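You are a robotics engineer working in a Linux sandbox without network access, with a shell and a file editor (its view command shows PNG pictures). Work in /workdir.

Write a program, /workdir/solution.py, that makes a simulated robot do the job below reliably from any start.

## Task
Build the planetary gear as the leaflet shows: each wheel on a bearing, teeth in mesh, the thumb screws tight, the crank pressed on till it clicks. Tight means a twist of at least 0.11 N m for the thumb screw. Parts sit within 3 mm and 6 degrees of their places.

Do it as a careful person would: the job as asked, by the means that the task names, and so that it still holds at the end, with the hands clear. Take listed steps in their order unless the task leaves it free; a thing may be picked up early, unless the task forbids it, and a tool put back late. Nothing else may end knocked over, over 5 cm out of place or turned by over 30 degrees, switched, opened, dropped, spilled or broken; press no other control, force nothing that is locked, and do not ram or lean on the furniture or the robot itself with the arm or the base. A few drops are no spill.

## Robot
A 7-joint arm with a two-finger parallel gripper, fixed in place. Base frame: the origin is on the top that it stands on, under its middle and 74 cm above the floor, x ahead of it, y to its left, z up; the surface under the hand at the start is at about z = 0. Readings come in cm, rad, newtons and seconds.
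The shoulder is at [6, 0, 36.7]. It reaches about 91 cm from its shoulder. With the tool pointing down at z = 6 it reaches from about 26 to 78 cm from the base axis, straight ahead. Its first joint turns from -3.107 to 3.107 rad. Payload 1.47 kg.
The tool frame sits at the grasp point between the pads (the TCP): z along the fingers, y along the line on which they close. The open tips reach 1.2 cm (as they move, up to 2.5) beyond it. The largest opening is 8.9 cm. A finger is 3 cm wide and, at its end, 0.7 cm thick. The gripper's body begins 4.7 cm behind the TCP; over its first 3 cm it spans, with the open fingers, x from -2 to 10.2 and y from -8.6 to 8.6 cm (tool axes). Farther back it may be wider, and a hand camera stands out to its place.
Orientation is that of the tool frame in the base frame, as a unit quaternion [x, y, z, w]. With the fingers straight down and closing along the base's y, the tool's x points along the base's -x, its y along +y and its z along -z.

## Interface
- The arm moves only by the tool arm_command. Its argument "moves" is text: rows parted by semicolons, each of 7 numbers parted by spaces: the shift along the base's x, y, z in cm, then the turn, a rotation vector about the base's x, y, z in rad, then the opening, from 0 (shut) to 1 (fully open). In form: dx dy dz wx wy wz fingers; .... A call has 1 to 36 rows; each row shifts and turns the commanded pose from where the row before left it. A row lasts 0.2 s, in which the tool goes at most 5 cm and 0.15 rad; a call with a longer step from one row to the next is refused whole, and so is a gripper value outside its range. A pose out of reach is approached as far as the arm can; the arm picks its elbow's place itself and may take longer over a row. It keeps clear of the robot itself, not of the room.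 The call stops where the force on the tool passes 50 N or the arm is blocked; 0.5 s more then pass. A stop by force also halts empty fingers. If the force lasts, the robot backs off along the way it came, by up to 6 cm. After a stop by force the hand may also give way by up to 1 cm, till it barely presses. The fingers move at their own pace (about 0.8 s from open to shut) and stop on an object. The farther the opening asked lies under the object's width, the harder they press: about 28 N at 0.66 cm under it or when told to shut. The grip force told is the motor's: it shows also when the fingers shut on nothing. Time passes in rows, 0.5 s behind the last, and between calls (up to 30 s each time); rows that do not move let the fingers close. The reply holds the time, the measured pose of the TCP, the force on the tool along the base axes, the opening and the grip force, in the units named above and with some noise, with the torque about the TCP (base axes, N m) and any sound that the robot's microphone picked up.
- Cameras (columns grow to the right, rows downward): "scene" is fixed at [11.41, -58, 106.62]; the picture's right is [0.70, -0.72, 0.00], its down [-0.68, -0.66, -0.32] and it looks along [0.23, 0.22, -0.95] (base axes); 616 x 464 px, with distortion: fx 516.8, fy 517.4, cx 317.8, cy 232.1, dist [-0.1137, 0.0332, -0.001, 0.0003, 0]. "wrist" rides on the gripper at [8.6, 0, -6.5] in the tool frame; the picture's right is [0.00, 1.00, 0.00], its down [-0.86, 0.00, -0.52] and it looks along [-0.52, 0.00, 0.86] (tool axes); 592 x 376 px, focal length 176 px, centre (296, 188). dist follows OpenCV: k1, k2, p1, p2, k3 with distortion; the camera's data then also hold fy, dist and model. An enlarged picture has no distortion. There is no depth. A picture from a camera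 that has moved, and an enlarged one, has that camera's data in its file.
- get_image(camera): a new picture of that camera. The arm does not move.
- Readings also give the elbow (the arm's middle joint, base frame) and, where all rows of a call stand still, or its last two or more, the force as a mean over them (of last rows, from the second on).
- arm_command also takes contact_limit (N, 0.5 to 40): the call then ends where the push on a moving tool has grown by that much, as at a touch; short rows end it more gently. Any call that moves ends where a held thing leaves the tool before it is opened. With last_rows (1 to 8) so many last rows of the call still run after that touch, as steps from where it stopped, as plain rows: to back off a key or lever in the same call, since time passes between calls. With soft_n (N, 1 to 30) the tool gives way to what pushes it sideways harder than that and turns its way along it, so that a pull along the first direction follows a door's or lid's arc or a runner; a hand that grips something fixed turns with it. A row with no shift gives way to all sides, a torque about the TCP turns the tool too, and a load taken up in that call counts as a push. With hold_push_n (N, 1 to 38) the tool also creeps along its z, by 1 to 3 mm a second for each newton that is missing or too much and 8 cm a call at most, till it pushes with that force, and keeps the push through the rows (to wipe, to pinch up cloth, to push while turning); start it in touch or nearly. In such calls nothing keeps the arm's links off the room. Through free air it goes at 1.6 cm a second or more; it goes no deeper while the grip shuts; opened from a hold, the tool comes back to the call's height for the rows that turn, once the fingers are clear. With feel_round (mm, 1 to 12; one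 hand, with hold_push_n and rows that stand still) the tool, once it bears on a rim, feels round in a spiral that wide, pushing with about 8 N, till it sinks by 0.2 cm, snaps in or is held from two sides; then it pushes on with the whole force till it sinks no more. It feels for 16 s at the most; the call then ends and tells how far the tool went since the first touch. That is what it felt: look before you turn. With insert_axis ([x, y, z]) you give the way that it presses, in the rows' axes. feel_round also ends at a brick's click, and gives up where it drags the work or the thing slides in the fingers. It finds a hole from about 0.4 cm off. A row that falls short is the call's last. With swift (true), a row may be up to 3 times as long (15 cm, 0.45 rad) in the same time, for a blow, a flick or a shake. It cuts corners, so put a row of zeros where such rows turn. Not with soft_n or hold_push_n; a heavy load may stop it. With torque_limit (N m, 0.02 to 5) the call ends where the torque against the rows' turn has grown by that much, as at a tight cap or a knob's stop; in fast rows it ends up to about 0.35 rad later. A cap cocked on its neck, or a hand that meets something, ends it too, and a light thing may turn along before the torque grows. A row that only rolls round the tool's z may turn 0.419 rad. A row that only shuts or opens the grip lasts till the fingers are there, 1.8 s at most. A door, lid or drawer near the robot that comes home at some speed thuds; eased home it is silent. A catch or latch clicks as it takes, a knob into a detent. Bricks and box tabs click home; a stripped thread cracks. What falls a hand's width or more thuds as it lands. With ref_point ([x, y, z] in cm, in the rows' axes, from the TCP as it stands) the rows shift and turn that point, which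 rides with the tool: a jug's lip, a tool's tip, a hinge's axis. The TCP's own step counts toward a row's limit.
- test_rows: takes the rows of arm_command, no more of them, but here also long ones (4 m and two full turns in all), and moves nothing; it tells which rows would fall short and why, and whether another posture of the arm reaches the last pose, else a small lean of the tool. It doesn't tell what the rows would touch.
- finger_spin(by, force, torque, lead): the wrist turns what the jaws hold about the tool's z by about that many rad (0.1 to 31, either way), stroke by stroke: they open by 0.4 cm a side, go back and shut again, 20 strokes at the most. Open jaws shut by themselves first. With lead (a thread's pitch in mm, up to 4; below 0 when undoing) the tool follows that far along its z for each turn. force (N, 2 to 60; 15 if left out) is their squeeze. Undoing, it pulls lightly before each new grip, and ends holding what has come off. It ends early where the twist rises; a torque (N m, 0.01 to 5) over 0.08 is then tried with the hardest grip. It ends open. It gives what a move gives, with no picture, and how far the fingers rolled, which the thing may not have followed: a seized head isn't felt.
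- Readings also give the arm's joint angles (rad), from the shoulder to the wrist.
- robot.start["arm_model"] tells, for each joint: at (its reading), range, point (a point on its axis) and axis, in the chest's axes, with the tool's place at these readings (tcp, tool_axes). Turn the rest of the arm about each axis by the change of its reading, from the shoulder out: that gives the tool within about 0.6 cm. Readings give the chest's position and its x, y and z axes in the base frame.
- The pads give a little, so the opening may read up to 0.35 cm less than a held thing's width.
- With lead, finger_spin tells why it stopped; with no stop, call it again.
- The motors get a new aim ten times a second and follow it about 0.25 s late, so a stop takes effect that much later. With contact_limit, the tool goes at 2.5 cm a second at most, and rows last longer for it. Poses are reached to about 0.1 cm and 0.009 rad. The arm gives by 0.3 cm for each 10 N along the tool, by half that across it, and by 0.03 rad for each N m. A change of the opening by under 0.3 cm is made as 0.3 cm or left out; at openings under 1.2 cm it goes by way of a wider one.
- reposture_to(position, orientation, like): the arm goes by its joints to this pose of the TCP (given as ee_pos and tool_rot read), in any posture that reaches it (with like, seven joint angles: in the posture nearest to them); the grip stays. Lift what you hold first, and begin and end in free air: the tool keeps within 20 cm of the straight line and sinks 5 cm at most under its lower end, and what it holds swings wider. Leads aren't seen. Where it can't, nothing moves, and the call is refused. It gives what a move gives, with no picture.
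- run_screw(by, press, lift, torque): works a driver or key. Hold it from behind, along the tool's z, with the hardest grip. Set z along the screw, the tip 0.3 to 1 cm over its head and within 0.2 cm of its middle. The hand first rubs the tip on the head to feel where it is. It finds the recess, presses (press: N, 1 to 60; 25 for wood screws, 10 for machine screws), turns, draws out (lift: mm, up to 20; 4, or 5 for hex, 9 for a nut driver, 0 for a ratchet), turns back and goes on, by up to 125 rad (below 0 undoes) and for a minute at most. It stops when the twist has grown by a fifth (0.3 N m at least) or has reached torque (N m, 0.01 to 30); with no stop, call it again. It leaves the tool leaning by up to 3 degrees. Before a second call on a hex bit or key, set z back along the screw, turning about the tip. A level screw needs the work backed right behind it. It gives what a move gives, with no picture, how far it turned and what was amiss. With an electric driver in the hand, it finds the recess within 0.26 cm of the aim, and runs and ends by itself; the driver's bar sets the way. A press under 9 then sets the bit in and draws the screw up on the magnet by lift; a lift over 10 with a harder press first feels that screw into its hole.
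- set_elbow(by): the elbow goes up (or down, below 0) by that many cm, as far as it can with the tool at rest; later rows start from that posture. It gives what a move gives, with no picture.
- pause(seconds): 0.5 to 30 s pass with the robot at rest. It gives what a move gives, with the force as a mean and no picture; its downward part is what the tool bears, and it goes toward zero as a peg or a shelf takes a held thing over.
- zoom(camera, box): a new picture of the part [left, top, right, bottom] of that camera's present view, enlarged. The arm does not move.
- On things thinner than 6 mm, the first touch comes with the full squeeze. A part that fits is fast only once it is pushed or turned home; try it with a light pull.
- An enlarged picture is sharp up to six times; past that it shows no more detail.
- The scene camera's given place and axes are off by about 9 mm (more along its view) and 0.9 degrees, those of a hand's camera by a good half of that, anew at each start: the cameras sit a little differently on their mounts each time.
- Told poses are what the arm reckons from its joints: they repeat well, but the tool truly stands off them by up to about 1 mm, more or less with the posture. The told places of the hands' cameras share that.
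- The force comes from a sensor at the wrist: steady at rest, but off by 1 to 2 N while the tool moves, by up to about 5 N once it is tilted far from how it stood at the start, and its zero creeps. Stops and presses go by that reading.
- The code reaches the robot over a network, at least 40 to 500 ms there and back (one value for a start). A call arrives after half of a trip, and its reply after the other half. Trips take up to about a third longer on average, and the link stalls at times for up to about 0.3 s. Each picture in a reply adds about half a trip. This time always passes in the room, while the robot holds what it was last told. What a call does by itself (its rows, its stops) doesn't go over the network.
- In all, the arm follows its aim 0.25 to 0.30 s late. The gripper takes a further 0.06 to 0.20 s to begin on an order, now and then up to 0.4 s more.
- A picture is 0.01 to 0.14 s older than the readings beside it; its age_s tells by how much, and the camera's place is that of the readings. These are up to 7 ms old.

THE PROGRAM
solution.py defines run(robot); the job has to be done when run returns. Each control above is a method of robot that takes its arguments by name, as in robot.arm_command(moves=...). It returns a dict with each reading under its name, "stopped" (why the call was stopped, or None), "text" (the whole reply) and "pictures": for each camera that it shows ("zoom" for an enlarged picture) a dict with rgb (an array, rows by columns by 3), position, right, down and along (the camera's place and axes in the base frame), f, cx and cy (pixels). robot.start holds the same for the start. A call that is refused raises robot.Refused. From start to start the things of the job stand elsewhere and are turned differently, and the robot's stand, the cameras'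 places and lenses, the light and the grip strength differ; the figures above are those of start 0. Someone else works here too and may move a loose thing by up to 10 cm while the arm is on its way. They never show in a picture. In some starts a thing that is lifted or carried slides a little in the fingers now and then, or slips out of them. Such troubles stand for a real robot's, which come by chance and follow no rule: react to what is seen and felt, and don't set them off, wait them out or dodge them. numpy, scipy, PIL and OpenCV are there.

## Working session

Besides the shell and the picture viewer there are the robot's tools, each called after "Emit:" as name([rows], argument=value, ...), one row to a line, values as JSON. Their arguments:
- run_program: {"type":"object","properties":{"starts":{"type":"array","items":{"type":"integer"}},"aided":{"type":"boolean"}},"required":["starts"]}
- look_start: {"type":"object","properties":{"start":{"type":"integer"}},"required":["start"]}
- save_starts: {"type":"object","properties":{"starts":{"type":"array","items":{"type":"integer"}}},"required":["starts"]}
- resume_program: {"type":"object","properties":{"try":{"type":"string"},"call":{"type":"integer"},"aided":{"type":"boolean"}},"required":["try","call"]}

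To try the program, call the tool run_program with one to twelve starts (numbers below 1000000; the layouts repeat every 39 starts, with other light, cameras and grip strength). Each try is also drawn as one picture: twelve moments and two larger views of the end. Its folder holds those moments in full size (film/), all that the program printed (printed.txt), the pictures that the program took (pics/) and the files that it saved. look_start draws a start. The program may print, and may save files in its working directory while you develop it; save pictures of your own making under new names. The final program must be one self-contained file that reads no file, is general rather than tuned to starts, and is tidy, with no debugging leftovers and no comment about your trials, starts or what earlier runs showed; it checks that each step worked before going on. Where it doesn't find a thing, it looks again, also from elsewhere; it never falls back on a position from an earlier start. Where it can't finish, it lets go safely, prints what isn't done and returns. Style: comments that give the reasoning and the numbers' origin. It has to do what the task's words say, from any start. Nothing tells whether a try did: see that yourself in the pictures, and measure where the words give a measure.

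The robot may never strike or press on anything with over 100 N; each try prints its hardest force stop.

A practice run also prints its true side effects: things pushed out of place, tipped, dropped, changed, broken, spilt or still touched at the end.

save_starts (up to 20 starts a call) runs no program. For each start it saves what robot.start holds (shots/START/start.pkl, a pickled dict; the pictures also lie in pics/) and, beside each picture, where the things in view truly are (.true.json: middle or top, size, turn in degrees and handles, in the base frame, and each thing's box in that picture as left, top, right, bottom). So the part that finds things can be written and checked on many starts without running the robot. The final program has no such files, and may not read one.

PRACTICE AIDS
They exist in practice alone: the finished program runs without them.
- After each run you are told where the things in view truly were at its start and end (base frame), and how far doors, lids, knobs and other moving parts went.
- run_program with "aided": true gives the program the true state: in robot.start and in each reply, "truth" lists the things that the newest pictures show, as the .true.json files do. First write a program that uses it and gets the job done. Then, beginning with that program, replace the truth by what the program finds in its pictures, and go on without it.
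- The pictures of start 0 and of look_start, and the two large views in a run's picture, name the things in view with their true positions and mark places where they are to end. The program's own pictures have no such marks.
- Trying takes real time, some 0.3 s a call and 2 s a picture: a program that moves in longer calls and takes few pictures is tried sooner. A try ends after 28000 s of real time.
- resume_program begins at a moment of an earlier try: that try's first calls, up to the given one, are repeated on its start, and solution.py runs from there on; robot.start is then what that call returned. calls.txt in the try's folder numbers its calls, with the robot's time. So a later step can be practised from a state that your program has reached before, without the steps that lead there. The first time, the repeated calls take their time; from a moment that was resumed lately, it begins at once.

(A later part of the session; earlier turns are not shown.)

```bash
cd /workdir; cat src/72_fetch.py src/75_fit.py
```

```text
# ---------------------------------------------------------------- fetching a part the right way up

# A short part cannot be turned through a right angle and set down flat, as a corner of each pad
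# would come under it. It is let go this far short of flat, well past its tipping point.
TOPPLE = {"screw": 0.35, "bearing": 0.9, "planet": 0.8}


class Fetcher(Handler):
    """Finds a part and ends up holding it ready to fit, turning it over on the way if need be."""

    def find(self, kind, passed_over=()):
        """A measured part of that kind. If none is known, the table is searched again tile by tile,
        at last from the sides too, which shows what the gear hides."""
        here = apply(inv(self.kit), self.arm.position if self.scene is None else self.scene)
        nearest = sorted(TILES, key=lambda tile: norm(np.reshape(tile, (2, 2)).mean(1) - here[:2]))
        looks = [(tile, np.zeros(3)) for tile in nearest + OUTER_TILES]
        looks += [(tile, self.kit[:3, :3] @ aside) for aside in ((7, 4, -4), (-7, -4, -4)) for tile in nearest]
        while True:
            least = 0.3 if len(looks) > 2 * len(TILES) else 0.02
            known = [t for t in self.things if t.kind == kind and t.merit > least and t not in passed_over]
            if known:
                thing = max(known, key=lambda t: (t.measured, t.merit))
                likely = thing.merit > 0.5
                if self.examine(thing):
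                    return thing
                if likely:   # it may have been moved, by 10 cm at most
                    self.survey_round(thing.middle, 10)
            elif looks and not passed_over:
                tile, aside = looks.pop(0)
                self.survey([tile], aside)
                if kind in ("bearing", "screw") and len(looks) in (2 * len(TILES), 0):
                    thing = next(filter(self.examine, self.maps.glints(kind, here)), None)
                    if thing:
                        self.things.append(thing)
                        return thing
            else:
                return None

    def neighbours(self, thing, reach):
        points = thing.points[::4]
        gaps = [(min(map(other.distance, points[cv2.convexHull(points[:, :2].astype(np.float32), returnPoints=False).ravel()])), other)
                for other in self.things if other is not thing]
        return [other for gap, other in sorted(gaps, key=first) if gap < reach]

    def measure_neighbours(self, thing, reach):
        for other in self.neighbours(thing, reach):
            if other in self.things and not other.measured and other.merit > 0.3:
                self.examine(other)

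    def spots_for(self, kind, up, near, heights):
        """Places on the mat that are clear all round for a part with its direction `up` upwards,
        the roomiest in easy reach first."""
        points = Thing(kind, resting(kind, up, np.zeros(3), 0)).points
        spots, spare = heights.free_spots(norm(points[:, :2], axis=1).max() + 0.6)
        reach = norm((spots - self.arm.kin.shoulder)[:, :2], axis=1)
        costs = 0.03 * norm(spots - near, axis=1) - np.minimum(spare, 4) + 0.3 * np.maximum(abs(reach - 47) - 11, 0)
        costs += 5 * (norm(spots - near, axis=1) < 4)   # where it lies now has not done
        # What rolls off the mat's edge there would fall from the table.
        costs += 0.5 * np.maximum(MAT[2] + 7 - apply(inv(self.kit), spots)[:, 1], 0)
        chosen = []
        for spot in spots[np.argsort(costs)]:
            if len(chosen) < 14 and all(norm(spot - other) > 6 for other in chosen):
                chosen.append(spot)
        return chosen

    def ways_to_move(self, thing, heights, seats):
        """Functions that give the goals for a grasp: standing the part up, else laying it where it
        can be stood up from. The hand leans by some 60 degrees for that, and needs a bare lane.
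        Each goal leaves the part so that the next grasp is handy, and the last one reaches a seat."""
        kind = thing.kind

        def leading_to(goals, grasps):
            good = (g for g in grasps if not goals or self.best_goal(inv(g.pose), g.width, goals, heights, np.inf)[0] < np.inf)
            return list(itertools.islice(good, 8))

        def handy(up, grasps, count):
            poses = []
            for spot in self.spots_for(kind, up, thing.middle, heights):
                turns = [resting(kind, up, spot, a) for a in angles(12)]
                good = (T for T in turns if any(self.strain(T @ g.pose, (g.width + 1.2,), heights) < 2 for g in grasps))
                if abs(up[2]) > 0.7 and kind not in ("carrier", "crank"):   # round: all headings are alike
                    good = turns if next(good, None) is not None else []
                poses += good
                if len(poses) >= count:
                    break
            return poses

        stands = handy(Z, leading_to(seats, (g for g in standing_grasps(kind, 1) if g.fitting)), 72)
        if kind in ("spacer", "bearing"):   # their ends are alike
            stands += [about(Thing(kind, T).middle, PI * T[:3, 0]) @ T for T in stands]

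        @functools.lru_cache(maxsize=None)
        def layings(*up):
            grasps = grasps_of(Thing(kind, resting(kind, np.array(up), np.zeros(3), 0)))
            steep = leading_to(seats, (g for g in grasps if g.fitting)) if kind == "screw" else leading_to(stands, grasps)
            return handy(np.array(up), steep, 16)

        def standing(grasp):
            return stands

        def lying(grasp):
            across = unit(np.cross(Z, grasp.pose[:3, 1]))
            return layings(*across) + layings(*-across) if abs(grasp.up[2]) > 0.7 else layings(*grasp.up)

        def toppling(grasp):
            def aslant(T):
                tilted = T @ turn(TOPPLE[kind] * np.cross(grasp.up, T[2, :3]))
                low, tilted_low = (Thing(kind, P).points[:, 2].min() for P in (T, tilted))
                return shift(0, 0, low - tilted_low) @ tilted

            level = abs(grasp.pose[2, 1]) < 0.1   # else it would come to rest on a finger
            return list(map(aslant, lying(grasp) if kind == "screw" else stands)) if level else []

        def elsewhere(grasp):
            spots = self.spots_for(kind, grasp.up, thing.middle, heights)[:4]
            return [resting(kind, grasp.up, spot, a) for spot in spots for a in angles(12)]

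        if kind not in ON_ITS_SIDE or (thing.pose[2, 2] > 0.7 and kind != "screw"):
            return [standing]
        if abs(thing.pose[2, 2]) > 0.7:   # on the wrong end
            return [toppling if kind == "screw" else lying, elsewhere]
        return {"screw": [lying], "bearing": [toppling, lying],
                "planet": [standing, toppling, lying]}.get(kind, [standing, lying])

    def move_part(self, thing, seats=()):
        """Sets a part down elsewhere, better placed for taking. Tells whether there was a way."""
        heights = self.heights(thing)
        for grasps, goals_for in itertools.product((grasps_of, awkward_grasps), self.ways_to_move(thing, heights, seats)):
            pick = self.plan(thing, grasps(thing), goals_for, heights)
            note("plan", thing.kind, grasps.__name__[:5] + " " + goals_for.__name__, pick)
            if pick:
                self.pick(thing, pick)
                self.set_down(goals_for(pick.grasp))
                return True
        return False

    def fetch(self, kind, goals):
        """Ends holding a part of that kind so that it can be put at one of the goals."""
        passed_over = []
        for _ in range(10):
            thing = self.find(kind, passed_over)
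            if thing is None and not passed_over:
                raise Hopeless(f"no {kind} is to be found")
            if thing is None:   # each of them is hemmed in
                in_the_way = [other for other in self.neighbours(passed_over[0], 9) if other.measured and other.merit]
                if not any(self.move_part(other) for other in in_the_way[:4]):
                    raise Trouble(f"the fingers cannot get at the {kind}")
                passed_over = []
                continue
            for reach in (3.0, 9.0):
                self.measure_neighbours(thing, reach)
                fitting = [grasp for grasp in grasps_of(thing) if grasp.fitting]
                pick = self.plan(thing, fitting, lambda grasp: goals, self.heights(thing))
                note("plan", kind, "direct", pick)
                if pick:
                    return self.pick(thing, pick)
                if self.move_part(thing, goals):
                    break
            else:
                passed_over.append(thing)
        raise Trouble(f"the {kind} could not be stood up")


# ---------------------------------------------------------------- putting parts in their places

class Fitter(Fetcher):
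    """Brings a held part down onto its seat, and presses it home if it is a tight fit."""

    def base_cues(self, view):
        """The edges of the plate and of the parts that sit close on it, as far as nothing hides them."""
        cover, cues = self.arm.fingers_in(view), []
        if self.held:
            cover = cover | silhouette(view, self.arm.pose @ self.held.pose, self.held.solid)

        def curves_of(part, pieces):
            def curves(view, T):
                points, normals, signs = outline(view, T @ part.pose, pieces, -1, part.solid, 6)
                return apply(part.pose, points), normals, signs
            return curves

        for kind in ("crank", "sun", "screw", "base", "carrier"):   # from the top down
            for part in (part for part in self.built if part.kind == kind):
                pieces = SHAFT if kind == "sun" else part.solid
                if kind == "base":
                    cues.append(unhidden((view, view.light, pin_curves, 0.03), cover))
                    continue
                if kind in ("sun", "carrier"):
                    cues.append(unhidden((view, colourfulness(view.rgb, kind), curves_of(part, pieces), 0.1), cover))
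                cover = cover | silhouette(view, self.base @ part.pose, pieces)
        for part in self.built[1:]:
            cover = cover | silhouette(view, self.base @ part.pose, part.solid)
        return cues + [unhidden((view, view.light, track_curves, 0.03), cover)]

    def locate(self):
        """Measures the base anew from where the hand is: it can creep on the mat, and the arm's
        own error differs by a millimetre from posture to posture."""
        view = self.arm.look(apply(self.base, np.vstack([polar(6.8, angles(12), TRACK_TOP), PINS + PIN_TOP * Z, [SUN_TOP * Z]])))
        cues = self.base_cues(view)

        def fit(start):
            return fit_edges(cues, lambda x: level(self.base, x), start, np.array([0.2, 0.2, 0.1, 0.01]), (8, 5, 3, 2, 2))

        x, share = fit(np.zeros(4))
        if share < 0.55:   # it may have been shoved
            other, better = fit(search_level(cues, self.base, 3.0))
            x, share = (other, better) if better > share + 0.2 else (x, share)
        note("locate", x, share, view, cues)
        if share > 0.4:
            self.base = level(self.base, x)

    def loading_step(self, down):
        """Under load the arm springs mostly about its shoulder, so outwards as well as up, and
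        would drag the base along. This step of the aim adds load and no side force."""
        lever = self.arm.position - self.arm.kin.shoulder
        return down * np.r_[0.8 * lever[2] * lever[:2] / (lever[:2] @ lever[:2]), -1]

    def stir(self, radius, axis, twist_by, load=0.2):
        """Bears lightly on the part and takes it once round a small circle, turning it to and fro
        about its axis, so that its chamfers catch; then lets the load and the side force off."""
        arm = self.arm
        arm.rest()
        zero, start, step = arm.force, arm.pose, self.loading_step(load)
        poses = [shift(step)] + [shift(step + polar(radius, a)) @ about(axis, twist_by * np.sin(a) * Z) for a in angles(8)]
        arm.follow([P @ start for P in poses + [shift(step)] * 3])
        force = arm.force - zero
        note("stir", radius, arm.position - start[:3, 3], force)
        arm.rows([np.r_[np.clip(0.025 * force * [1, 1, 0], -0.2, 0.2) - self.loading_step(0.04 * force[2]), 0, 0, 0]])

    def push(self, seat, limit, stride=0.35, to_click=False):
        """From a light touch, pushes straight down in short steps till the TCP bottoms at the
        height `seat`, or it clicks, or the force reaches the limit; then eases off.
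        Returns the height left."""
        arm = self.arm
        arm.rest()
        zero, spring, loading, clicks = arm.force, np.zeros(3), 1.0, arm.clicks
        for _ in range(40):
            force, before = arm.force - zero, arm.position
            if force[2] > limit or before[2] < seat - 0.35:
                break
            down = np.clip((limit + 1 - force[2]) * 0.04, 0.08, stride)   # the arm yields 0.4 mm/N
            if loading < 0.2 and before[2] > seat + 0.9:
                down = 0.7
            step = self.loading_step(loading * down) - (1 - loading) * down * Z
            step[:2] += np.clip(0.02 * force[:2], -0.15, 0.15)
            stopped = arm.rows([np.r_[step, 0, 0, 0], np.zeros(6), np.zeros(6)])
            spring = np.zeros(3) if stopped else spring + step - (arm.position - before)
            loading = np.clip(1 - 1.5 * (before - arm.position)[2] / down, 0, 1)
            note("step", arm.position[2] - seat, arm.force - zero, arm.position[:2], arm.opening)
            bottomed = loading > 0.6 and arm.force[2] - zero[2] > force[2] + 10 * down and arm.position[2] < seat + 0.15
            if (arm.clicks > clicks if to_click else bottomed) or (stopped and LET_SLIP not in stopped):
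                break
        left = arm.position[2] - seat
        arm.rows([np.r_[-spring / 3, 0, 0, 0]] * 3)
        return left

    def press(self, part, spot, opening, start, limit=44):
        """Presses a part home with the finger tips on a spot of it, which stands at most `start`
        above its place. Returns how far above its place the spot ended."""
        arm, heights = self.arm, self.heights()
        heights.clear(apply(self.base @ part.pose, spot), 0.7)   # a pin may rise between the tips

        def tool(roll):
            tips = apply(self.base @ part.pose, spot)
            return shift(tips + tip_reach(opening) * Z) @ turn((heading(arm.kin.shoulder - tips) + roll) * Z) @ turn(PI * X)

        # The tips hold best against side forces that run across their closing axis.
        roll = min(PI + angles(24), key=lambda a: self.strain(shift(0, 0, 0.2) @ tool(a), (opening,), heights) + 2 * abs(np.sin(a)))
        hover = shift(0, 0, start + 2.0) @ tool(roll)
        arm.lift(max(0.5, hover[2, 3] - arm.position[2]))
        arm.grip(opening)
        if norm(hover[:3, 3] - arm.position) < 2 and abs(arm.joints - arm.kin.inverse(hover)).max() < 1.7 and part.kind != "crank":
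            arm.move(hover)
        else:
            self.travel(hover)
        self.locate()
        T = tool(roll)
        arm.settle(shift(0, 0, start + 0.4) @ T)
        arm.probe(shift(0, 0, -0.4) @ T, 3)
        left = self.push(T[2, 3], limit, to_click=part.kind == "crank")
        arm.lift(start + 2.0 - left, 1.0)
        note("pressed", left)
        return left

    def touch_at(self, over, reach, limit):
        """Lifts the held part to the height of `over`, goes across to it, and comes down by `reach`
        at most, till it touches. Dragging the part there would swing it in the pads."""
        arm = self.arm
        arm.follow([shift(0, 0, over[2, 3] - arm.position[2]) @ arm.pose, over, over,
                    shift(0, 0, -reach) @ over], 0.3, contact_limit=limit)

    @staticmethod
    def poses_round(T, pitch, count):
        """T and poses beside it on a grid of triangles, the likeliest first: the pictures of a held
        part and of its seat are least sure along the camera's view."""
        along, across = unit(np.cross(T[:3, 1], Z)), T[:3, 1]
        grid = [(i + j / 2, 0.87 * j) for i in range(7, -8, -1) for j in range(-3, 4)]
        return [shift(pitch * (a * along + b * across)) @ T
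                for a, b in sorted(grid, key=lambda spot: np.hypot(spot[0], 1.6 * spot[1]))[:count]]

    def work_in(self, T, step, axis):
        """Lowers the held part onto its seat, stirring it where it catches, till it is down or a
        tight fit has taken hold of it."""
        arm, radius = self.arm, 0.18
        for _ in range(7):
            before = arm.position[2] - T[2, 3]
            arm.probe(shift(0, 0, -before - 0.4) @ arm.pose, 3)
            left = arm.position[2] - T[2, 3]
            note("lowered", left, (arm.position - T[:3, 3])[:2])
            if left < 0.2 or radius > 0.4 or not self.holding():
                break
            self.stir(radius, axis, step.twist * radius / 0.18, 0.3 if step.bites else 0.2)
            if arm.position[2] - T[2, 3] < step.bites:
                break
            radius += 0.08 * (arm.position[2] - T[2, 3] > before - 0.6)

    def find_mouth(self, T, step, axis):
        """For a part that is tight from the start. It goes in freely by only 1.5 mm, less than its
        height in the hand is known to. So it is first set down well beside its seat, and then
        stirred on spots round the seat, till it sinks lower than it stood there."""
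        arm, over = self.arm, shift(0, 0, step.entry + 0.35) @ T
        self.touch_at(shift(0.45 * T[:3, 1]) @ over, 0.9, 3)
        top = arm.position[2]
        note("lowered", top - T[2, 3], (arm.position - T[:3, 3])[:2])
        for spot in self.poses_round(over, 0.2, 13):
            self.touch_at(spot, step.entry + 0.75, 3)
            note("lowered", arm.position[2] - T[2, 3], (arm.position - T[:3, 3])[:2])
            self.stir(0.2, axis, 0, 0.3)
            if arm.position[2] < top - 0.1 or not self.holding():
                return
            top = max(arm.position[2], top - 0.03)   # with each stir it may creep up the pads
        raise Trouble(f"the {step.kind} did not find its seat")

    def tap_in(self, T):
        """Tries the held screw's tip on spots ever farther round the mouth of its hole, where the
        tool is at T, till it goes in."""
        arm = self.arm
        arm.rest()
        free, misses = arm.force, [0.0]
        for spot in self.poses_round(shift(0, 0, 0.45) @ T, 0.1, 45):
            rim_depth = min(misses[-4:])   # with each tap the screw may creep in the pads
            self.touch_at(spot, 0.45 + rim_depth + LEAD_IN + 0.45, 2.5)
            depth = T[2, 3] - arm.position[2]
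            if not self.holding() or depth > rim_depth + LEAD_IN + 0.42:
                break
            # Once the thread has caught, a lift of 3 mm pulls on it with some 6 N.
            arm.rows([np.r_[0.15 * Z, 0, 0, 0]] * 2 + [np.zeros(6)] * 3)
            note("tap", (spot - T)[:2, 3], arm.position - T[:3, 3], depth, arm.force - free)
            if arm.force[2] < free[2] - 2.5 or depth > rim_depth + LEAD_IN - 0.13:
                return arm.rows([np.r_[-0.3 * Z, 0, 0, 0]])
            misses.append(depth)
        raise Trouble("the screw's tip did not find the thread")

    def find_head(self, screw):
        """Measures the head of a screw on its pin by the rim of its top; returns its pose, or None."""
        arm, T = self.arm, self.base @ screw.pose
        view = arm.look(apply(T, cylinder(1.5, 1.3, 3.2)))
        cues = [unhidden((view, view.light, head_curves, 0.03), arm.fingers_in(view))]
        starts = [shift(0, 0, z) @ T for z in np.arange(-0.6, 0.61, 0.1)]
        pose, share = max((refine(cues, S, shift(S[:3, 3]), (0.1, 0.1, 0.1, 1e-4, 1e-4, 1e-4), (4, 3, 2, 1.5))
                           for S in starts), key=second)
        note("head", share, pose, T, view)
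        return pose if share > 0.6 and norm((pose - T)[:2, 3]) < 0.4 else None
```

```bash
cd /workdir; cat src/80_build.py src/90_run.py; cat dev/hooks.py dev/d1.py dev/a1.py
```

```text
# ---------------------------------------------------------------- the leaflet's steps

# place: of the part's underside, in the plate's frame; turns: how many headings are alike;
# entry: the height above that place at which the part can first touch; hover: from where the
# pins are in sight past it; bites: the height under which a tight fit may hold it (0 for a loose
# one); twist: how far to turn it to and fro where it catches; tips: where the finger tips bear
# on it to press it home, and their opening.
Step = collections.namedtuple("Step", "kind place turns entry hover bites twist tips", defaults=(0, 0, None))
SPACER_SEAT = COLLAR_TOP + 0.7
CARRIER_SEAT = SPACER_SEAT + 2.2
SUN_SHOULDER, SUN_TOP = COLLAR_TOP + 5.35, COLLAR_TOP + 6.6
STEPS = (
    [Step("bearing", at + COLLAR_TOP * Z, 24, top - COLLAR_TOP, 6.1, top - COLLAR_TOP, 0, (0.7, 1.2))
     for at, top in zip([np.zeros(3), *PINS], [CENTRE_PIN_TOP] + 3 * [PIN_TOP])]
    + [Step("planet", pin + COLLAR_TOP * Z, 12, 3.6, 6.8, 0.65, 0, (1.4, 1.2)) for pin in PINS]
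    + [Step("sun", COLLAR_TOP * Z, 12, 3.1, 6.8, 0.65, 0.07, (6.6, 0.15)),
       Step("ring", TRACK_TOP * Z, 36, 3.7, 7.5, 0, 0.025)]
    + [Step("spacer", pin + SPACER_SEAT * Z, 24, 2.9, 6.5) for pin in PINS]
    + [Step("carrier", CARRIER_SEAT * Z, 3, 3.7, 6.0, 0, 0.03)]
    + [Step("screw", pin + (PIN_TOP - LEAD_IN) * Z, 24, LEAD_IN, 6.5) for pin in PINS]
    + [Step("crank", SUN_SHOULDER * Z, 1, 1.25, 4.0, 1.25, 0, (1.27, 1.2))])
TIGHT = 0.16    # N m: 0.11 is asked for, and the wrist's sensor may err by 0.02
STROKE = 1.4    # how far the fingers can turn a screw without coming near the sun's shaft


class Builder(Fitter):
    left = 0.0    # how far the part last placed still stands above its seat

    def planets_heading(self):
        """The mean heading of the planets' teeth, from their pattern of colour round each pin."""
        view = self.picture_of(apply(self.base, polar(6.5, angles(12), 4.0)), 20)
        if view is None:
            raise Trouble("the planets cannot be seen")
        colour, around = colourfulness(view.rgb, "planet"), angles(360)
        teeth = [(sample(colour, view.project(apply(self.base, pin + polar(1.9, around, COLLAR_TOP + 0.9)))[None])[0]
                  * np.exp(12j * around)).mean() for pin in PINS]
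        note("teeth", np.degrees(np.angle(teeth) / 12), np.abs(teeth), view)
        return np.angle(sum(teeth)) / 12

    def seats(self, step):
        """The poses in which the part is right. Of 12 : 12 : 36 teeth, a gap has to face a tooth."""
        yaw = PIN_ANGLES[0] if step.kind == "carrier" else 0
        if step.kind in ("sun", "ring"):
            planets = self.planets_heading()
            yaw = PI / 12 - planets if step.kind == "sun" else (planets - PI / 12) / 3
        return [shift(step.place) @ turn((yaw + a) * Z) for a in angles(step.turns)]

    def place(self, step):
        """Fetches the part and leaves it on its seat, or as far down as a tight fit lets it go."""
        arm, seats = self.arm, self.seats(step)
        self.fetch(step.kind, [self.base @ seat for seat in seats])
        seat = inv(self.base) @ self.carry([self.base @ seat for seat in seats], step.hover)
        if not self.check_hold():
            raise Trouble(f"the {step.kind} does not show where it should be between the fingers")
        self.locate()
        arm.clicks = 0
        T, axis = self.base @ seat @ inv(self.held.pose), apply(self.base, step.place)
        if arm.kin.inverse(T) is None:
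            raise Trouble(f"the {step.kind} has swung in the fingers, and its place is out of reach")
        arm.settle(shift(0, 0, step.entry + 0.4) @ T)
        if step.kind == "screw":
            self.tap_in(shift(0, 0, step.entry) @ T)
        else:
            (self.work_in if step.bites < step.entry else self.find_mouth)(T, step, axis)
            self.left = self.push(T[2, 3], 9, 0.25)
            note("worked", step.kind, self.left)
            if not self.holding() or not -0.55 < self.left < step.bites + 0.3:
                raise Trouble(f"the {step.kind} stopped {self.left:.1f} cm above its place")
        self.let_go()
        self.built.append(Thing(step.kind, seat))

    def reject(self, part, reason):
        """Counts a placed part as loose again, so that it will be looked for and taken anew."""
        self.built.remove(part)
        self.things.append(Thing(part.kind, self.base @ part.pose))
        raise Trouble(f"the {part.kind} {reason}")

    def press_home(self, part, step):
        for _ in range(3):
            self.left = self.press(part, step.tips[0] * Z, step.tips[1], max(self.left, 0) + 0.3)
            if self.arm.clicks if part.kind == "crank" else self.left < 0.15:
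                break
        if abs(self.left) > 0.3:
            self.reject(part, f"was {self.left:.1f} cm off its height when pressed")
        if part.kind == "crank" and not self.arm.clicks:
            raise Hopeless("the crank was pressed down, but no click was heard")

    def confirm(self, part, step):
        """Looks whether a loose fit has stayed in its place. Brass does not show against the yellow
        planets, but a spacer that went down its pin's whole length cannot be elsewhere."""
        self.arm.lift(step.entry + 1.5)
        if part.kind != "spacer":
            thing = Thing(part.kind, self.base @ part.pose)
            pose, grade = self.part_fitter(thing)(thing.pose, shift(thing.middle), (0.2, 0.2, 0.3, 0.05, 0.05, 0.01))
            off = norm((pose - thing.pose)[:3, 3]) + slant(pose) * np.ptp(thing.points[:, 0]) / 2
            note("confirm", part.kind, grade, off)
            if grade < 0.3 or off > 0.6:
                self.reject(part, "has not stayed in its place")

    def tighten(self, screw):
        """Takes a started screw from above and turns it till it is both down and tight."""
        arm, lowest = self.arm, PIN_TOP - LEAD_IN - THREAD
        heights, head = self.heights(screw), self.base @ screw.pose
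        outward = heading((head - self.base)[:3, 3])

        def tool(roll):   # the finger tips start level with the underside of the head, which sinks
            tips = apply(head, (0, 0, SCREW_TOP - 1.1))
            return shift(tips + tip_reach(1.9) * Z) @ turn((outward + roll) * Z) @ DOWN

        # Midway through a stroke, the fingers close across the line from the screw to the sun.
        start = STROKE / 2 + min((0, PI), key=lambda a: sum(
            self.strain(tool(a + side * STROKE / 2), (2.6,), heights) for side in (1, -1)))
        arm.lift(max(0.5, self.base[2, 3] + 15 - arm.position[2]))
        arm.grip(2.6)
        self.travel(shift(0, 0, 4.0) @ tool(start))
        self.locate()
        head = self.find_head(screw)
        if head is None:
            self.reject(screw, "does not stand on its pin")
        arm.settle(shift(0, 0, 1.5) @ tool(start))
        if arm.probe(tool(start), 4):
            raise Trouble("the fingers met something beside the screw")
        # Fast strokes would overshoot the torque, so they end 1.5 mm before the screw seems due.
        tight = self.screw_down((min((head - self.base)[2, 3] - lowest, THREAD) - 0.15) / PITCH * 2 * PI)
        arm.lift(4.0)
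        head = self.find_head(screw)
        if head is None:
            raise Trouble("the screw's head does not show after turning")
        screw.pose[2, 3] = (head - self.base)[2, 3]
        if not tight or screw.pose[2, 3] > lowest + 0.35:
            raise Trouble("the screw is not both down and tight")

    def screw_down(self, free):
        """Turns the screw between the fingers stroke by stroke, fast for the first `free` rad.
        Tells whether the twist rose to TIGHT."""
        arm, turned = self.arm, 0.0
        while turned < max(free, 0) + 30:
            arm.grip(0)
            if not 1.5 < arm.opening < 2.15:
                closed = arm.opening
                arm.grip(2.6)
                raise Trouble(f"the fingers closed to {closed:.1f} cm on the screw's head")
            before, fast = arm.pose, turned + STROKE < free
            stopped = arm.roll(STROKE, 0.36 if fast else 0.05, torque_limit=TIGHT)
            rolled = -rotvec(arm.pose @ inv(before))[2]
            note("stroke", turned, rolled, stopped, arm.reply["wrist_torque"], arm.force)
            arm.grip(2.45)
            if stopped:
                return "torque" in stopped
            arm.roll(-STROKE, 0.36)
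            turned += rolled
        return False

    def finish(self, part, step):
        if step.kind == "screw":
            self.tighten(part)
        elif step.tips:
            self.press_home(part, step)
        else:
            self.confirm(part, step)
        note("built", part)

    def recover(self):
        """Leaves the hand empty and clear after a trouble, and looks at what has become of things."""
        arm = self.arm
        if self.held and not self.holding():
            self.held, self.scene = None, arm.position
        arm.lift(max(0.5, self.base[2, 3] + 15 - arm.position[2]))
        if self.held:
            kind, heights = self.held.kind, self.heights()
            ups = [self.grasp.up] + [Z] * (kind != "screw")
            self.set_down([resting(kind, up, spot, a) for up in ups
                           for spot in self.spots_for(kind, up, arm.position, heights) for a in angles(12)], 1.0)
        elif self.scene is not None:
            self.survey_round(self.scene, 11)

    def do(self, step):
        """Does a step, setting things straight and trying again after each trouble."""
        count = len(self.built)
        for attempt in range(8):
            try:
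                if attempt:
                    self.recover()
                if len(self.built) == count:
                    self.place(step)
                return self.finish(self.built[-1], step)
            except Hopeless:
                raise
            except (Trouble, self.robot.Refused) as trouble:
                print(f"{step.kind}: {trouble}")
                note("TROUBLE", trouble)
        raise Trouble(f"the {step.kind} could not be fitted")

    def withdraw(self):
        """Ends with an empty hand, well above the table."""
        arm = self.arm
        try:
            if self.held:
                self.recover()
        except (Trouble, self.robot.Refused) as trouble:
            print(trouble)
        if self.holding():   # it goes down where it is, so that it does not fall
            arm.probe(shift(0, 0, -arm.position[2]) @ arm.pose, 2.5)
            self.let_go()
        arm.follow([shift(0, 0, max(3, 25 - arm.position[2])) @ arm.pose])


def run(robot):
    builder, to_do = Builder(robot), list(STEPS)
    try:
        builder.find_kit()
        builder.survey(TILES)
        while to_do:
            builder.do(to_do[0])
            to_do.pop(0)
        print("The planetary gear is built.")
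    except (Trouble, robot.Refused) as trouble:
        print(f"Stopped because {trouble}. Not fitted: {', '.join(step.kind for step in to_do)}.")
    builder.withdraw()
# ---- development only
import pickle, time, sys, os, traceback
from PIL import Image
np.set_printoptions(suppress=True,precision=2,linewidth=200)
USUAL={'stopped','text','t','ee_pos','tool_rot','contact_force','mean force','wrist_torque','opening','gripper_force','joint angles','elbow',"joints allow a turn about the tool's z of",'chest position','chest axes','pictures','truth'}
CAP=[1e9]
class Timeout(Exception): pass
class Spy:
    def __init__(s,robot): s._r=robot; s.start=robot.start; s.Refused=robot.Refused; s.n=0; s.truth=robot.start.get('truth'); s.log=open('log.txt','w'); s.t=0
    def __getattr__(s,k):
        f=getattr(s._r,k)
        def g(**a):
            if s.t>CAP[0]: CAP[0]=1e9; raise Timeout()
            s.n+=1; r=f(**a)
            if r.get('truth'): s.truth=r['truth']
            if 'ee_pos' in r:
                s.t=r['t']; m=a.get('moves',''); extra={i:j for i,j in r.items() if i not in USUAL and not i.startswith('stopped')}
                tail=r['text'].split(']]')[-1].strip().replace('\n',' | ').replace('the force on the tool changed by as much as was asked','touch').split('; the commanded')[0]
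                s.log.write(f"{s.n} {k[:7]} {m.count(';')+1} {dict((i,j) for i,j in a.items() if i not in('moves','like','position','orientation')) or ''} t{r['t']} {r['ee_pos']} F{r['contact_force']} T{r['wrist_torque']} o{r['opening']} g{r['gripper_force']} q{np.round(r['joint angles'],1).tolist()} {tail} {extra or ''}\n".replace(', ',' '))
            else: s.log.write(f"{s.n} {k}\n")
            s.log.flush(); return r
        return g
SPY=None; W=None; LAST=[None]
def six(T): return np.r_[T[:3,3],rotvec(T)]
def say(*a):
    SPY.log.write('# '+' '.join(str(np.round(x,2)) if isinstance(x,(float,np.ndarray)) else str(x) for x in a)+'\n'); SPY.log.flush()
def draw(name,view,pts):
    im=cv2.resize(view.picture['rgb'],None,fx=2,fy=2,interpolation=cv2.INTER_CUBIC)
    for u in np.clip(view.project(pts),-9,5e3)*2-.5: cv2.circle(im,(int(round(u[0])),int(round(u[1]))),1,(255,0,255),-1)
    Image.fromarray(im).save(name+'.jpg',quality=88)
def curve(kind,view,pose): return apply(pose,(seal_curves(view,pose) if kind=='bearing' else outline(view,pose,SHAPES[kind],0,spacing=8))[0])
def note(what,*a):
    if SPY is None: return
    n=SPY.n
    if what=='examine':
        say(what,n,a[0],float(a[1]),'merit',float(a[3].merit),(inv(W.kit)@(a[3].pose if a[2] is None else a[2]))[:3,3],*(() if a[2] is None else ('tilt',np.degrees(slant(a[2])))))
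        if all(a[4]): dump(f'ex{n}',dict(kind=a[0],thing=tdump(a[3]),views=[vdump(v) for v in a[4]],pose=a[2],kit=W.kit))
        if a[2] is not None: draw(f'ex{n}',a[4][0],curve(a[0],a[4][0],a[2]))
    elif what=='fit':
        kind,g,pose,old,pivot,view=a; say('fit',n,kind,float(g),six(inv(pivot)@pose@inv(old)@pivot))
        dump(f'fit{n}',dict(kind=kind,pose=pose,old=old,pivot=pivot,view=vdump(view),tool=W.arm.pose,opening=W.arm.opening,kit=W.kit)); draw(f'fit{n}',view,curve(kind,view,pose))
    elif what=='locate':
        say(what,n,a[0][:3],round(a[0][3],3),float(a[1])); view=a[2]; T=level(W.base,a[0])
        dump(f'loc{n}',dict(view=vdump(view),kit=W.base,x=a[0],tool=W.arm.pose,opening=W.arm.opening,held=tdump(W.held),built=[tdump(t) for t in W.built[1:]]))
        draw(f'loc{n}',view,apply(T,np.vstack([c[2](view,T)[0] for c in a[3]])))
    elif what=='head':
        say(what,n,float(a[0]),(inv(W.base)@a[1])[:3,3]-(inv(W.base)@a[2])[:3,3]*[1,1,0]); dump(f'head{n}',dict(view=vdump(a[3]),pose=a[1],old=a[2],tool=W.arm.pose,opening=W.arm.opening)); draw(f'head{n}',a[3],apply(a[1],head_curves(a[3],a[1])[0]))
    elif what=='teeth': say(what,n,a[0],a[1]); dump(f'teeth{n}',dict(view=vdump(a[2]),base=W.base)); Image.fromarray(a[2].picture['rgb']).save(f'teeth{n}.png')
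    elif what=='picked': say(what,a[0],a[1],six(a[2]@inv(a[3])))
    elif what=='plan': say(what,a[0],a[1],a[2] and ('cost',round(float(a[2].grasp.cost),2),'open',round(a[2].opening,2),'z.up',round(float(a[2].grasp.pose[:3,2]@a[2].grasp.up),2),'cam',round(float(a[2].grasp.pose[:3,0]@a[2].grasp.up),2)))
    elif what=='survey': say(what,len(a[0]),[(t.kind[:3],*np.round(apply(inv(W.kit),t.middle)[:2]).astype(int).tolist(),round(float(t.merit),1)) for t in a[1] if t.merit>.25])
    elif what=='built': say('BUILT',a[0].kind,'t',SPY.t,'base',(inv(W.kit)@W.base)[:3,3],round(heading((inv(W.kit)@W.base)[:3,0]),3))
    else: say(what,*a)
def dump(name,obj): pickle.dump(obj,open(name+'.pkl','wb'))
def vdump(v): return dict(picture=v.picture,mount=np.r_[(inv(v.told)@v.camera)[:3,3],rotvec(inv(v.told)@v.camera)],gains=v.gains)
def tdump(t): return None if t is None else dict(t.__dict__)
def tload(d):
    if d is None: return None
    t=object.__new__(Thing); t.__dict__.update(d); return t
def save(w,name):
    a=w.arm; say('CHECKPOINT',name,'call',SPY.n)
    dump('cp_'+name,dict(n=SPY.n,start={k:v for k,v in SPY.start.items()},arm=dict(reply=a.reply,asked=a.asked,bias=a.bias,mount=a.mount,gains=a.gains),kit=w.kit,base=w.base,things=[tdump(t) for t in w.things],built=[tdump(t) for t in w.built],held=tdump(w.held),
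       grasp=w.grasp and tuple(w.grasp),rest=dict(scene=w.scene,refuted=w.refuted)))
def begin(robot,cls,path=None):
    global SPY,W
    SPY=Spy(robot)
    if path is None:
        W=cls(SPY); return W
    d=pickle.load(open(path,'rb')); SPY.start=d['start']; SPY.n=d['n']; W=w=cls(SPY); w.arm.__dict__.update(d['arm']); w.set_kit(d['kit'])
    w.things=[tload(t) for t in d['things']]; w.built=[tload(t) for t in d['built']] or w.built; w.base=d.get('base',w.kit); w.held=tload(d['held']); w.__dict__.update(d['rest']); w.maps=Survey(w.kit)
    w.grasp=d.get('grasp') and Grasp(*d['grasp'])
    w.arm.rest(); return w
def shot(w,name,centre,r):
    v=w.arm.look(np.array(centre)+np.vstack([polar(r,angles(8)),[r*Z*.5,-r*Z*.5]])); Image.fromarray(v.picture['rgb']).save(name+'.png'); dump(name,vdump(v)); return v
def which():
    return int(os.getcwd().rsplit('start',1)[1]) if 'start' in os.getcwd() else -1
class Dev(Builder):
    drop=0; hovering=False; tries=0
    def planets_heading(s):
        return Builder.planets_heading(s) if any(p.kind=='planet' for p in s.built) else 0.
    def tighten(s,screw):
        s.arm.lift(max(0.5, s.base[2, 3] + 15 - s.arm.position[2]))
    def recover(s):
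        s.tries+=1
        if s.tries>4: raise Hopeless('gave up')
        Builder.recover(s)
    def carry(s,goals,hover,enough=0.):
        if not s.drop or hover==3.0: return Builder.carry(s,goals,hover,enough)
        s.drop-=1; arm=s.arm; kind=s.held.kind
        if RNG.random()<OVER:
            Builder.carry(s,goals,hover,enough)
            T=shift(polar(RNG.uniform(1,7),RNG.uniform(0,2*PI)))@arm.pose
            try: s.travel(T)
            except Trouble: pass
        else:
            arm.lift(5); d=(s.base[:3,3]-arm.position)*[1,1,0]
            try: s.travel(shift(d*RNG.uniform(.2,.7))@arm.pose)
            except Trouble: pass
        at=apply(inv(s.kit),apply(arm.pose,s.held.middle))
        arm.asked=s.grasp.width+(2.5 if kind=='ring' else .7); arm.rows([np.r_[polar(1.0,RNG.uniform(0,6.3)),0,0,0]]*3); arm.lift(4); arm.grip(0); s.held=None; s.scene=arm.position
        arm.grip(FULL_OPENING); s.ctx=f'{s.i}'
        v=s.picture_of(apply(s.kit,polar(9,angles(8),3)+at*[1,1,0]),20)
        if v: Image.fromarray(v.picture['rgb']).save(f'drop{s.i}.jpg',quality=90); dump(f'drop{s.i}',vdump(v))
        tr=[apply(inv(s.kit),t['centre']) for t in SPY.truth or [] if kind in t['name']]
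        tr=[p for p in tr if all(norm((p-b.middle)[:2])>.5 or b.kind!=kind for b in s.built)]
        p=min(tr,key=lambda p:norm((p-at)[:2]),default=None)
        say('DROP',s.i,kind,at,'now',p); print(f'[{s.i} {kind} fell to {None if p is None else np.round(p,1)}]',end=' ')
        raise Trouble('test drop')
def run(robot):
    global RNG
    w=begin(robot,Dev); n=which(); CAP[0]=CAPS; RNG=np.random.default_rng(n+SEED)
    drops=pick_drops(RNG)
    try:
        w.find_kit(); w.survey(TILES)
        for i in STEPLIST:
            w.i,w.drop,w.tries=i,int(i in drops),0; save(w,str(i))
            try: w.do(STEPS[i]); print(i,'ok',round(SPY.t),end='; ')
            except Trouble as e:
                print(i,'FAILED',e,round(SPY.t)); say('FAILED',i,e); w.withdraw()
                if len(w.built)<i+2: w.built.append(Thing(STEPS[i].kind,shift(STEPS[i].place-30*Z)))
    except Exception as e:
        print('END',repr(e),traceback.format_exc()[-700:] if not isinstance(e,(Trouble,Timeout)) else '')
    CAP[0]=1e9; w.withdraw()
def pick_drops(R):
    return [*R.choice(4,2,replace=False),4+R.integers(3),7+R.integers(2),9+R.integers(3),[12,16][R.integers(2)],*(13+R.choice(3,2,replace=False))]
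CAPS=2300; SEED=0; OVER=.6; STEPLIST=range(17)
class Dev(Builder):
    def planets_heading(s):
        return Builder.planets_heading(s) if any(p.kind=='planet' for p in s.built) else 0.
    def do(s,step):
        i=[x is step for x in STEPS].index(True); save(s,str(i)); Builder.do(s,step)
        if i in(3,7,8,12,15,16): shot(s,f'after{i}',apply(s.base,(0,0,5)),7)
        print(i,round(SPY.t),end='; ')
def run(robot):
    w=begin(robot,Dev); n=which(); print('start',n); CAP[0]=CAPS
    try:
        w.find_kit(); w.survey(TILES)
        for i in SUBSETS.get(n,range(17)): w.do(STEPS[i])
        print('DONE')
        if n not in SUBSETS:
            v=w.picture_of(apply(w.base,polar(7.5,angles(12),4.0)),22); Image.fromarray(v.picture['rgb']).save('final.png')
    except Exception as e:
        print('END',repr(e),traceback.format_exc()[-700:] if not isinstance(e,(Trouble,Timeout)) else '')
    CAP[0]=1e9; w.withdraw()
CAPS=3000
SUBSETS={}
```

```bash
cd /workdir; for s in 17 18; do echo == $s; cat runs/021_start$s/printed.txt | cut -c1-900 | tail -40; grep -n "force on the tool pass\|passed\|50 N\|blocked" runs/021_start$s/log.txt | cut -c1-330 | head; done
```

```text
== 17
0 ok 135; 1 ok 223; [2 bearing fell to [-2.9 -7.3  3.2]] bearing: test drop
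2 ok 324; [3 bearing fell to [ 2.9 -3.8  3.2]] bearing: test drop
bearing: the fingers cannot get at the bearing
bearing: the fingers cannot get at the bearing
bearing: the fingers cannot get at the bearing
bearing: the fingers cannot get at the bearing
3 FAILED gave up 986
[4 planet fell to [-6.8 -2.6  3.7]] planet: test drop
4 ok 1100; 5 ok 1139; planet: the planet was 0.4 cm off its height when pressed
planet: the planet was 0.3 cm off its height when pressed
planet: the planet was 0.3 cm off its height when pressed
6 ok 1606; [7 sun fell to [18.8  0.7  2.4]] sun: test drop
sun: the sun could not be stood up
sun: the sun could not be stood up
END Timeout() 
1407:1006 arm_com 3  t1386.7 [33.48 -39.37 7.28] F[-1.4 2.5 4.2] T[-0.06 0.13 -0.01] o1.23 g0.2 q[-0.7 0.5 -0.2 2.2 0.2 0.4 -0.2] stops so far: 1 the hardest at 50 N | stopped in row 3: the force on the tool passed its limit at 50 N (the readings are from after the stop) {'stops so far': '1 the hardest at 50 N'}
1409:1007 arm_com 3  t1387.9 [33.53 -39.39 7.28] F[-1.1 2.2 3.8] T[-0.07 0.12 -0.02] o1.23 g0.0 q[-0.7 0.5 -0.2 2.2 0.2 0.4 -0.2] stops so far: 1 the hardest at 50 N {'stops so far': '1 the hardest at 50 N'}
1410:1008 arm_com 3  t1389.1 [33.63 -39.36 9.26] F[0.3 0.8 -0.3] T[-0.11 0.05 0.0] o1.23 g0.1 q[-0.7 0.5 -0.2 2.2 0.2 0.4 -0.2] stops so far: 1 the hardest at 50 N {'stops so far': '1 the hardest at 50 N'}
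1412:1009 arm_com 1  t1390.0 [33.62 -39.35 9.76] F[0.3 0.9 -0.3] T[-0.12 0.05 0.01] o1.23 g0.0 q[-0.7 0.4 -0.2 2.2 0.2 0.5 -0.2] stops so far: 1 the hardest at 50 N {'stops so far': '1 the hardest at 50 N'}
1413:1010 arm_com 1  t1390.8 [33.68 -39.3 9.58] F[0.1 0.5 -0.4] T[-0.07 0.02 0.02] o1.23 g0.1 q[-0.7 0.5 -0.2 2.2 0.2 0.5 -0.1] stops so far: 1 the hardest at 50 N {'stops so far': '1 the hardest at 50 N'}
1416:1012 arm_com 1  t1391.8 [33.72 -39.39 7.93] F[0.3 0.9 -0.2] T[-0.13 0.05 0.0] o1.23 g0.1 q[-0.7 0.5 -0.2 2.2 0.2 0.5 -0.2] stops so far: 1 the hardest at 50 N {'stops so far': '1 the hardest at 50 N'}
1417:1013 arm_com 1  t1392.7 [33.8 -39.26 8.01] F[0.2 0.8 -0.4] T[-0.11 0.04 0.01] o1.23 g0.0 q[-0.7 0.5 -0.2 2.2 0.2 0.5 -0.2] stops so far: 1 the hardest at 50 N {'stops so far': '1 the hardest at 50 N'}
1418:1014 arm_com 1  t1393.5 [33.63 -39.28 7.9] F[0.2 0.8 -0.2] T[-0.11 0.05 -0.01] o1.23 g0.0 q[-0.7 0.5 -0.2 2.2 0.2 0.5 -0.2] stops so far: 1 the hardest at 50 N {'stops so far': '1 the hardest at 50 N'}
1419:1015 arm_com 4 {'contact_limit': 3} t1394.8 [33.72 -39.39 7.29] F[0.5 0.8 0.2] T[-0.11 0.07 0.01] o1.23 g0.1 q[-0.7 0.5 -0.2 2.2 0.2 0.5 -0.2] stops so far: 1 the hardest at 50 N | stopped in row 4: touch {'stops so far': '1 the hardest at 50 N'}
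1420:1016 arm_com 2  t1395.8 [33.66 -39.32 7.33] F[0.5 0.7 0.3] T[-0.11 0.07 0.01] o1.23 g0.0 q[-0.7 0.5 -0.2 2.2 0.2 0.4 -0.2] stops so far: 1 the hardest at 50 N {'stops so far': '1 the hardest at 50 N'}
== 18
0 ok 123; [1 bearing fell to [ 4.6 -4.9  3.4]] bearing: test drop
1 ok 239; [2 bearing fell to [-1.5 -1.6  3.3]] bearing: test drop
2 ok 475; bearing: the fingers cannot get at the bearing
bearing: the fingers cannot get at the bearing
bearing: the fingers cannot get at the bearing
bearing: the fingers cannot get at the bearing
bearing: the bearing is no longer where it was
3 FAILED gave up 1129
4 ok 1180; planet: the planet was 0.4 cm off its height when pressed
planet: the planet was 0.4 cm off its height when pressed
planet: the planet was 0.4 cm off its height when pressed
planet: the planet was 0.4 cm off its height when pressed
planet: the planet was 0.3 cm off its height when pressed
5 FAILED gave up 1725
[6 planet fell to [ 0.  -0.1  4.6]] planet: test drop
6 ok 1878; sun: the sun stopped 1.7 cm above its place
sun: the sun stopped 1.7 cm above its place
sun: the sun stopped 1.7 cm above its place
sun: the sun stopped 1.7 cm above its place
sun: the sun stopped 1.7 cm above its place
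7 FAILED gave up 2174
gave up
[8 ring fell to [-10.4   3.    3. ]] ring: test drop
END Timeout() 
428:307 arm_com 3  t432.1 [29.07 -34.75 6.59] F[-0.6 1.5 2.3] T[-0.01 0.04 0.0] o1.16 g0.1 q[-1.0 0.4 0.0 2.4 0.0 0.3 -0.0] stops so far: 1 the hardest at 70 N | stopped in row 2: the force on the tool passed its limit at 70 N (the readings are from after the stop) {'stops so far': '1 the hardest at 70 N'}
```

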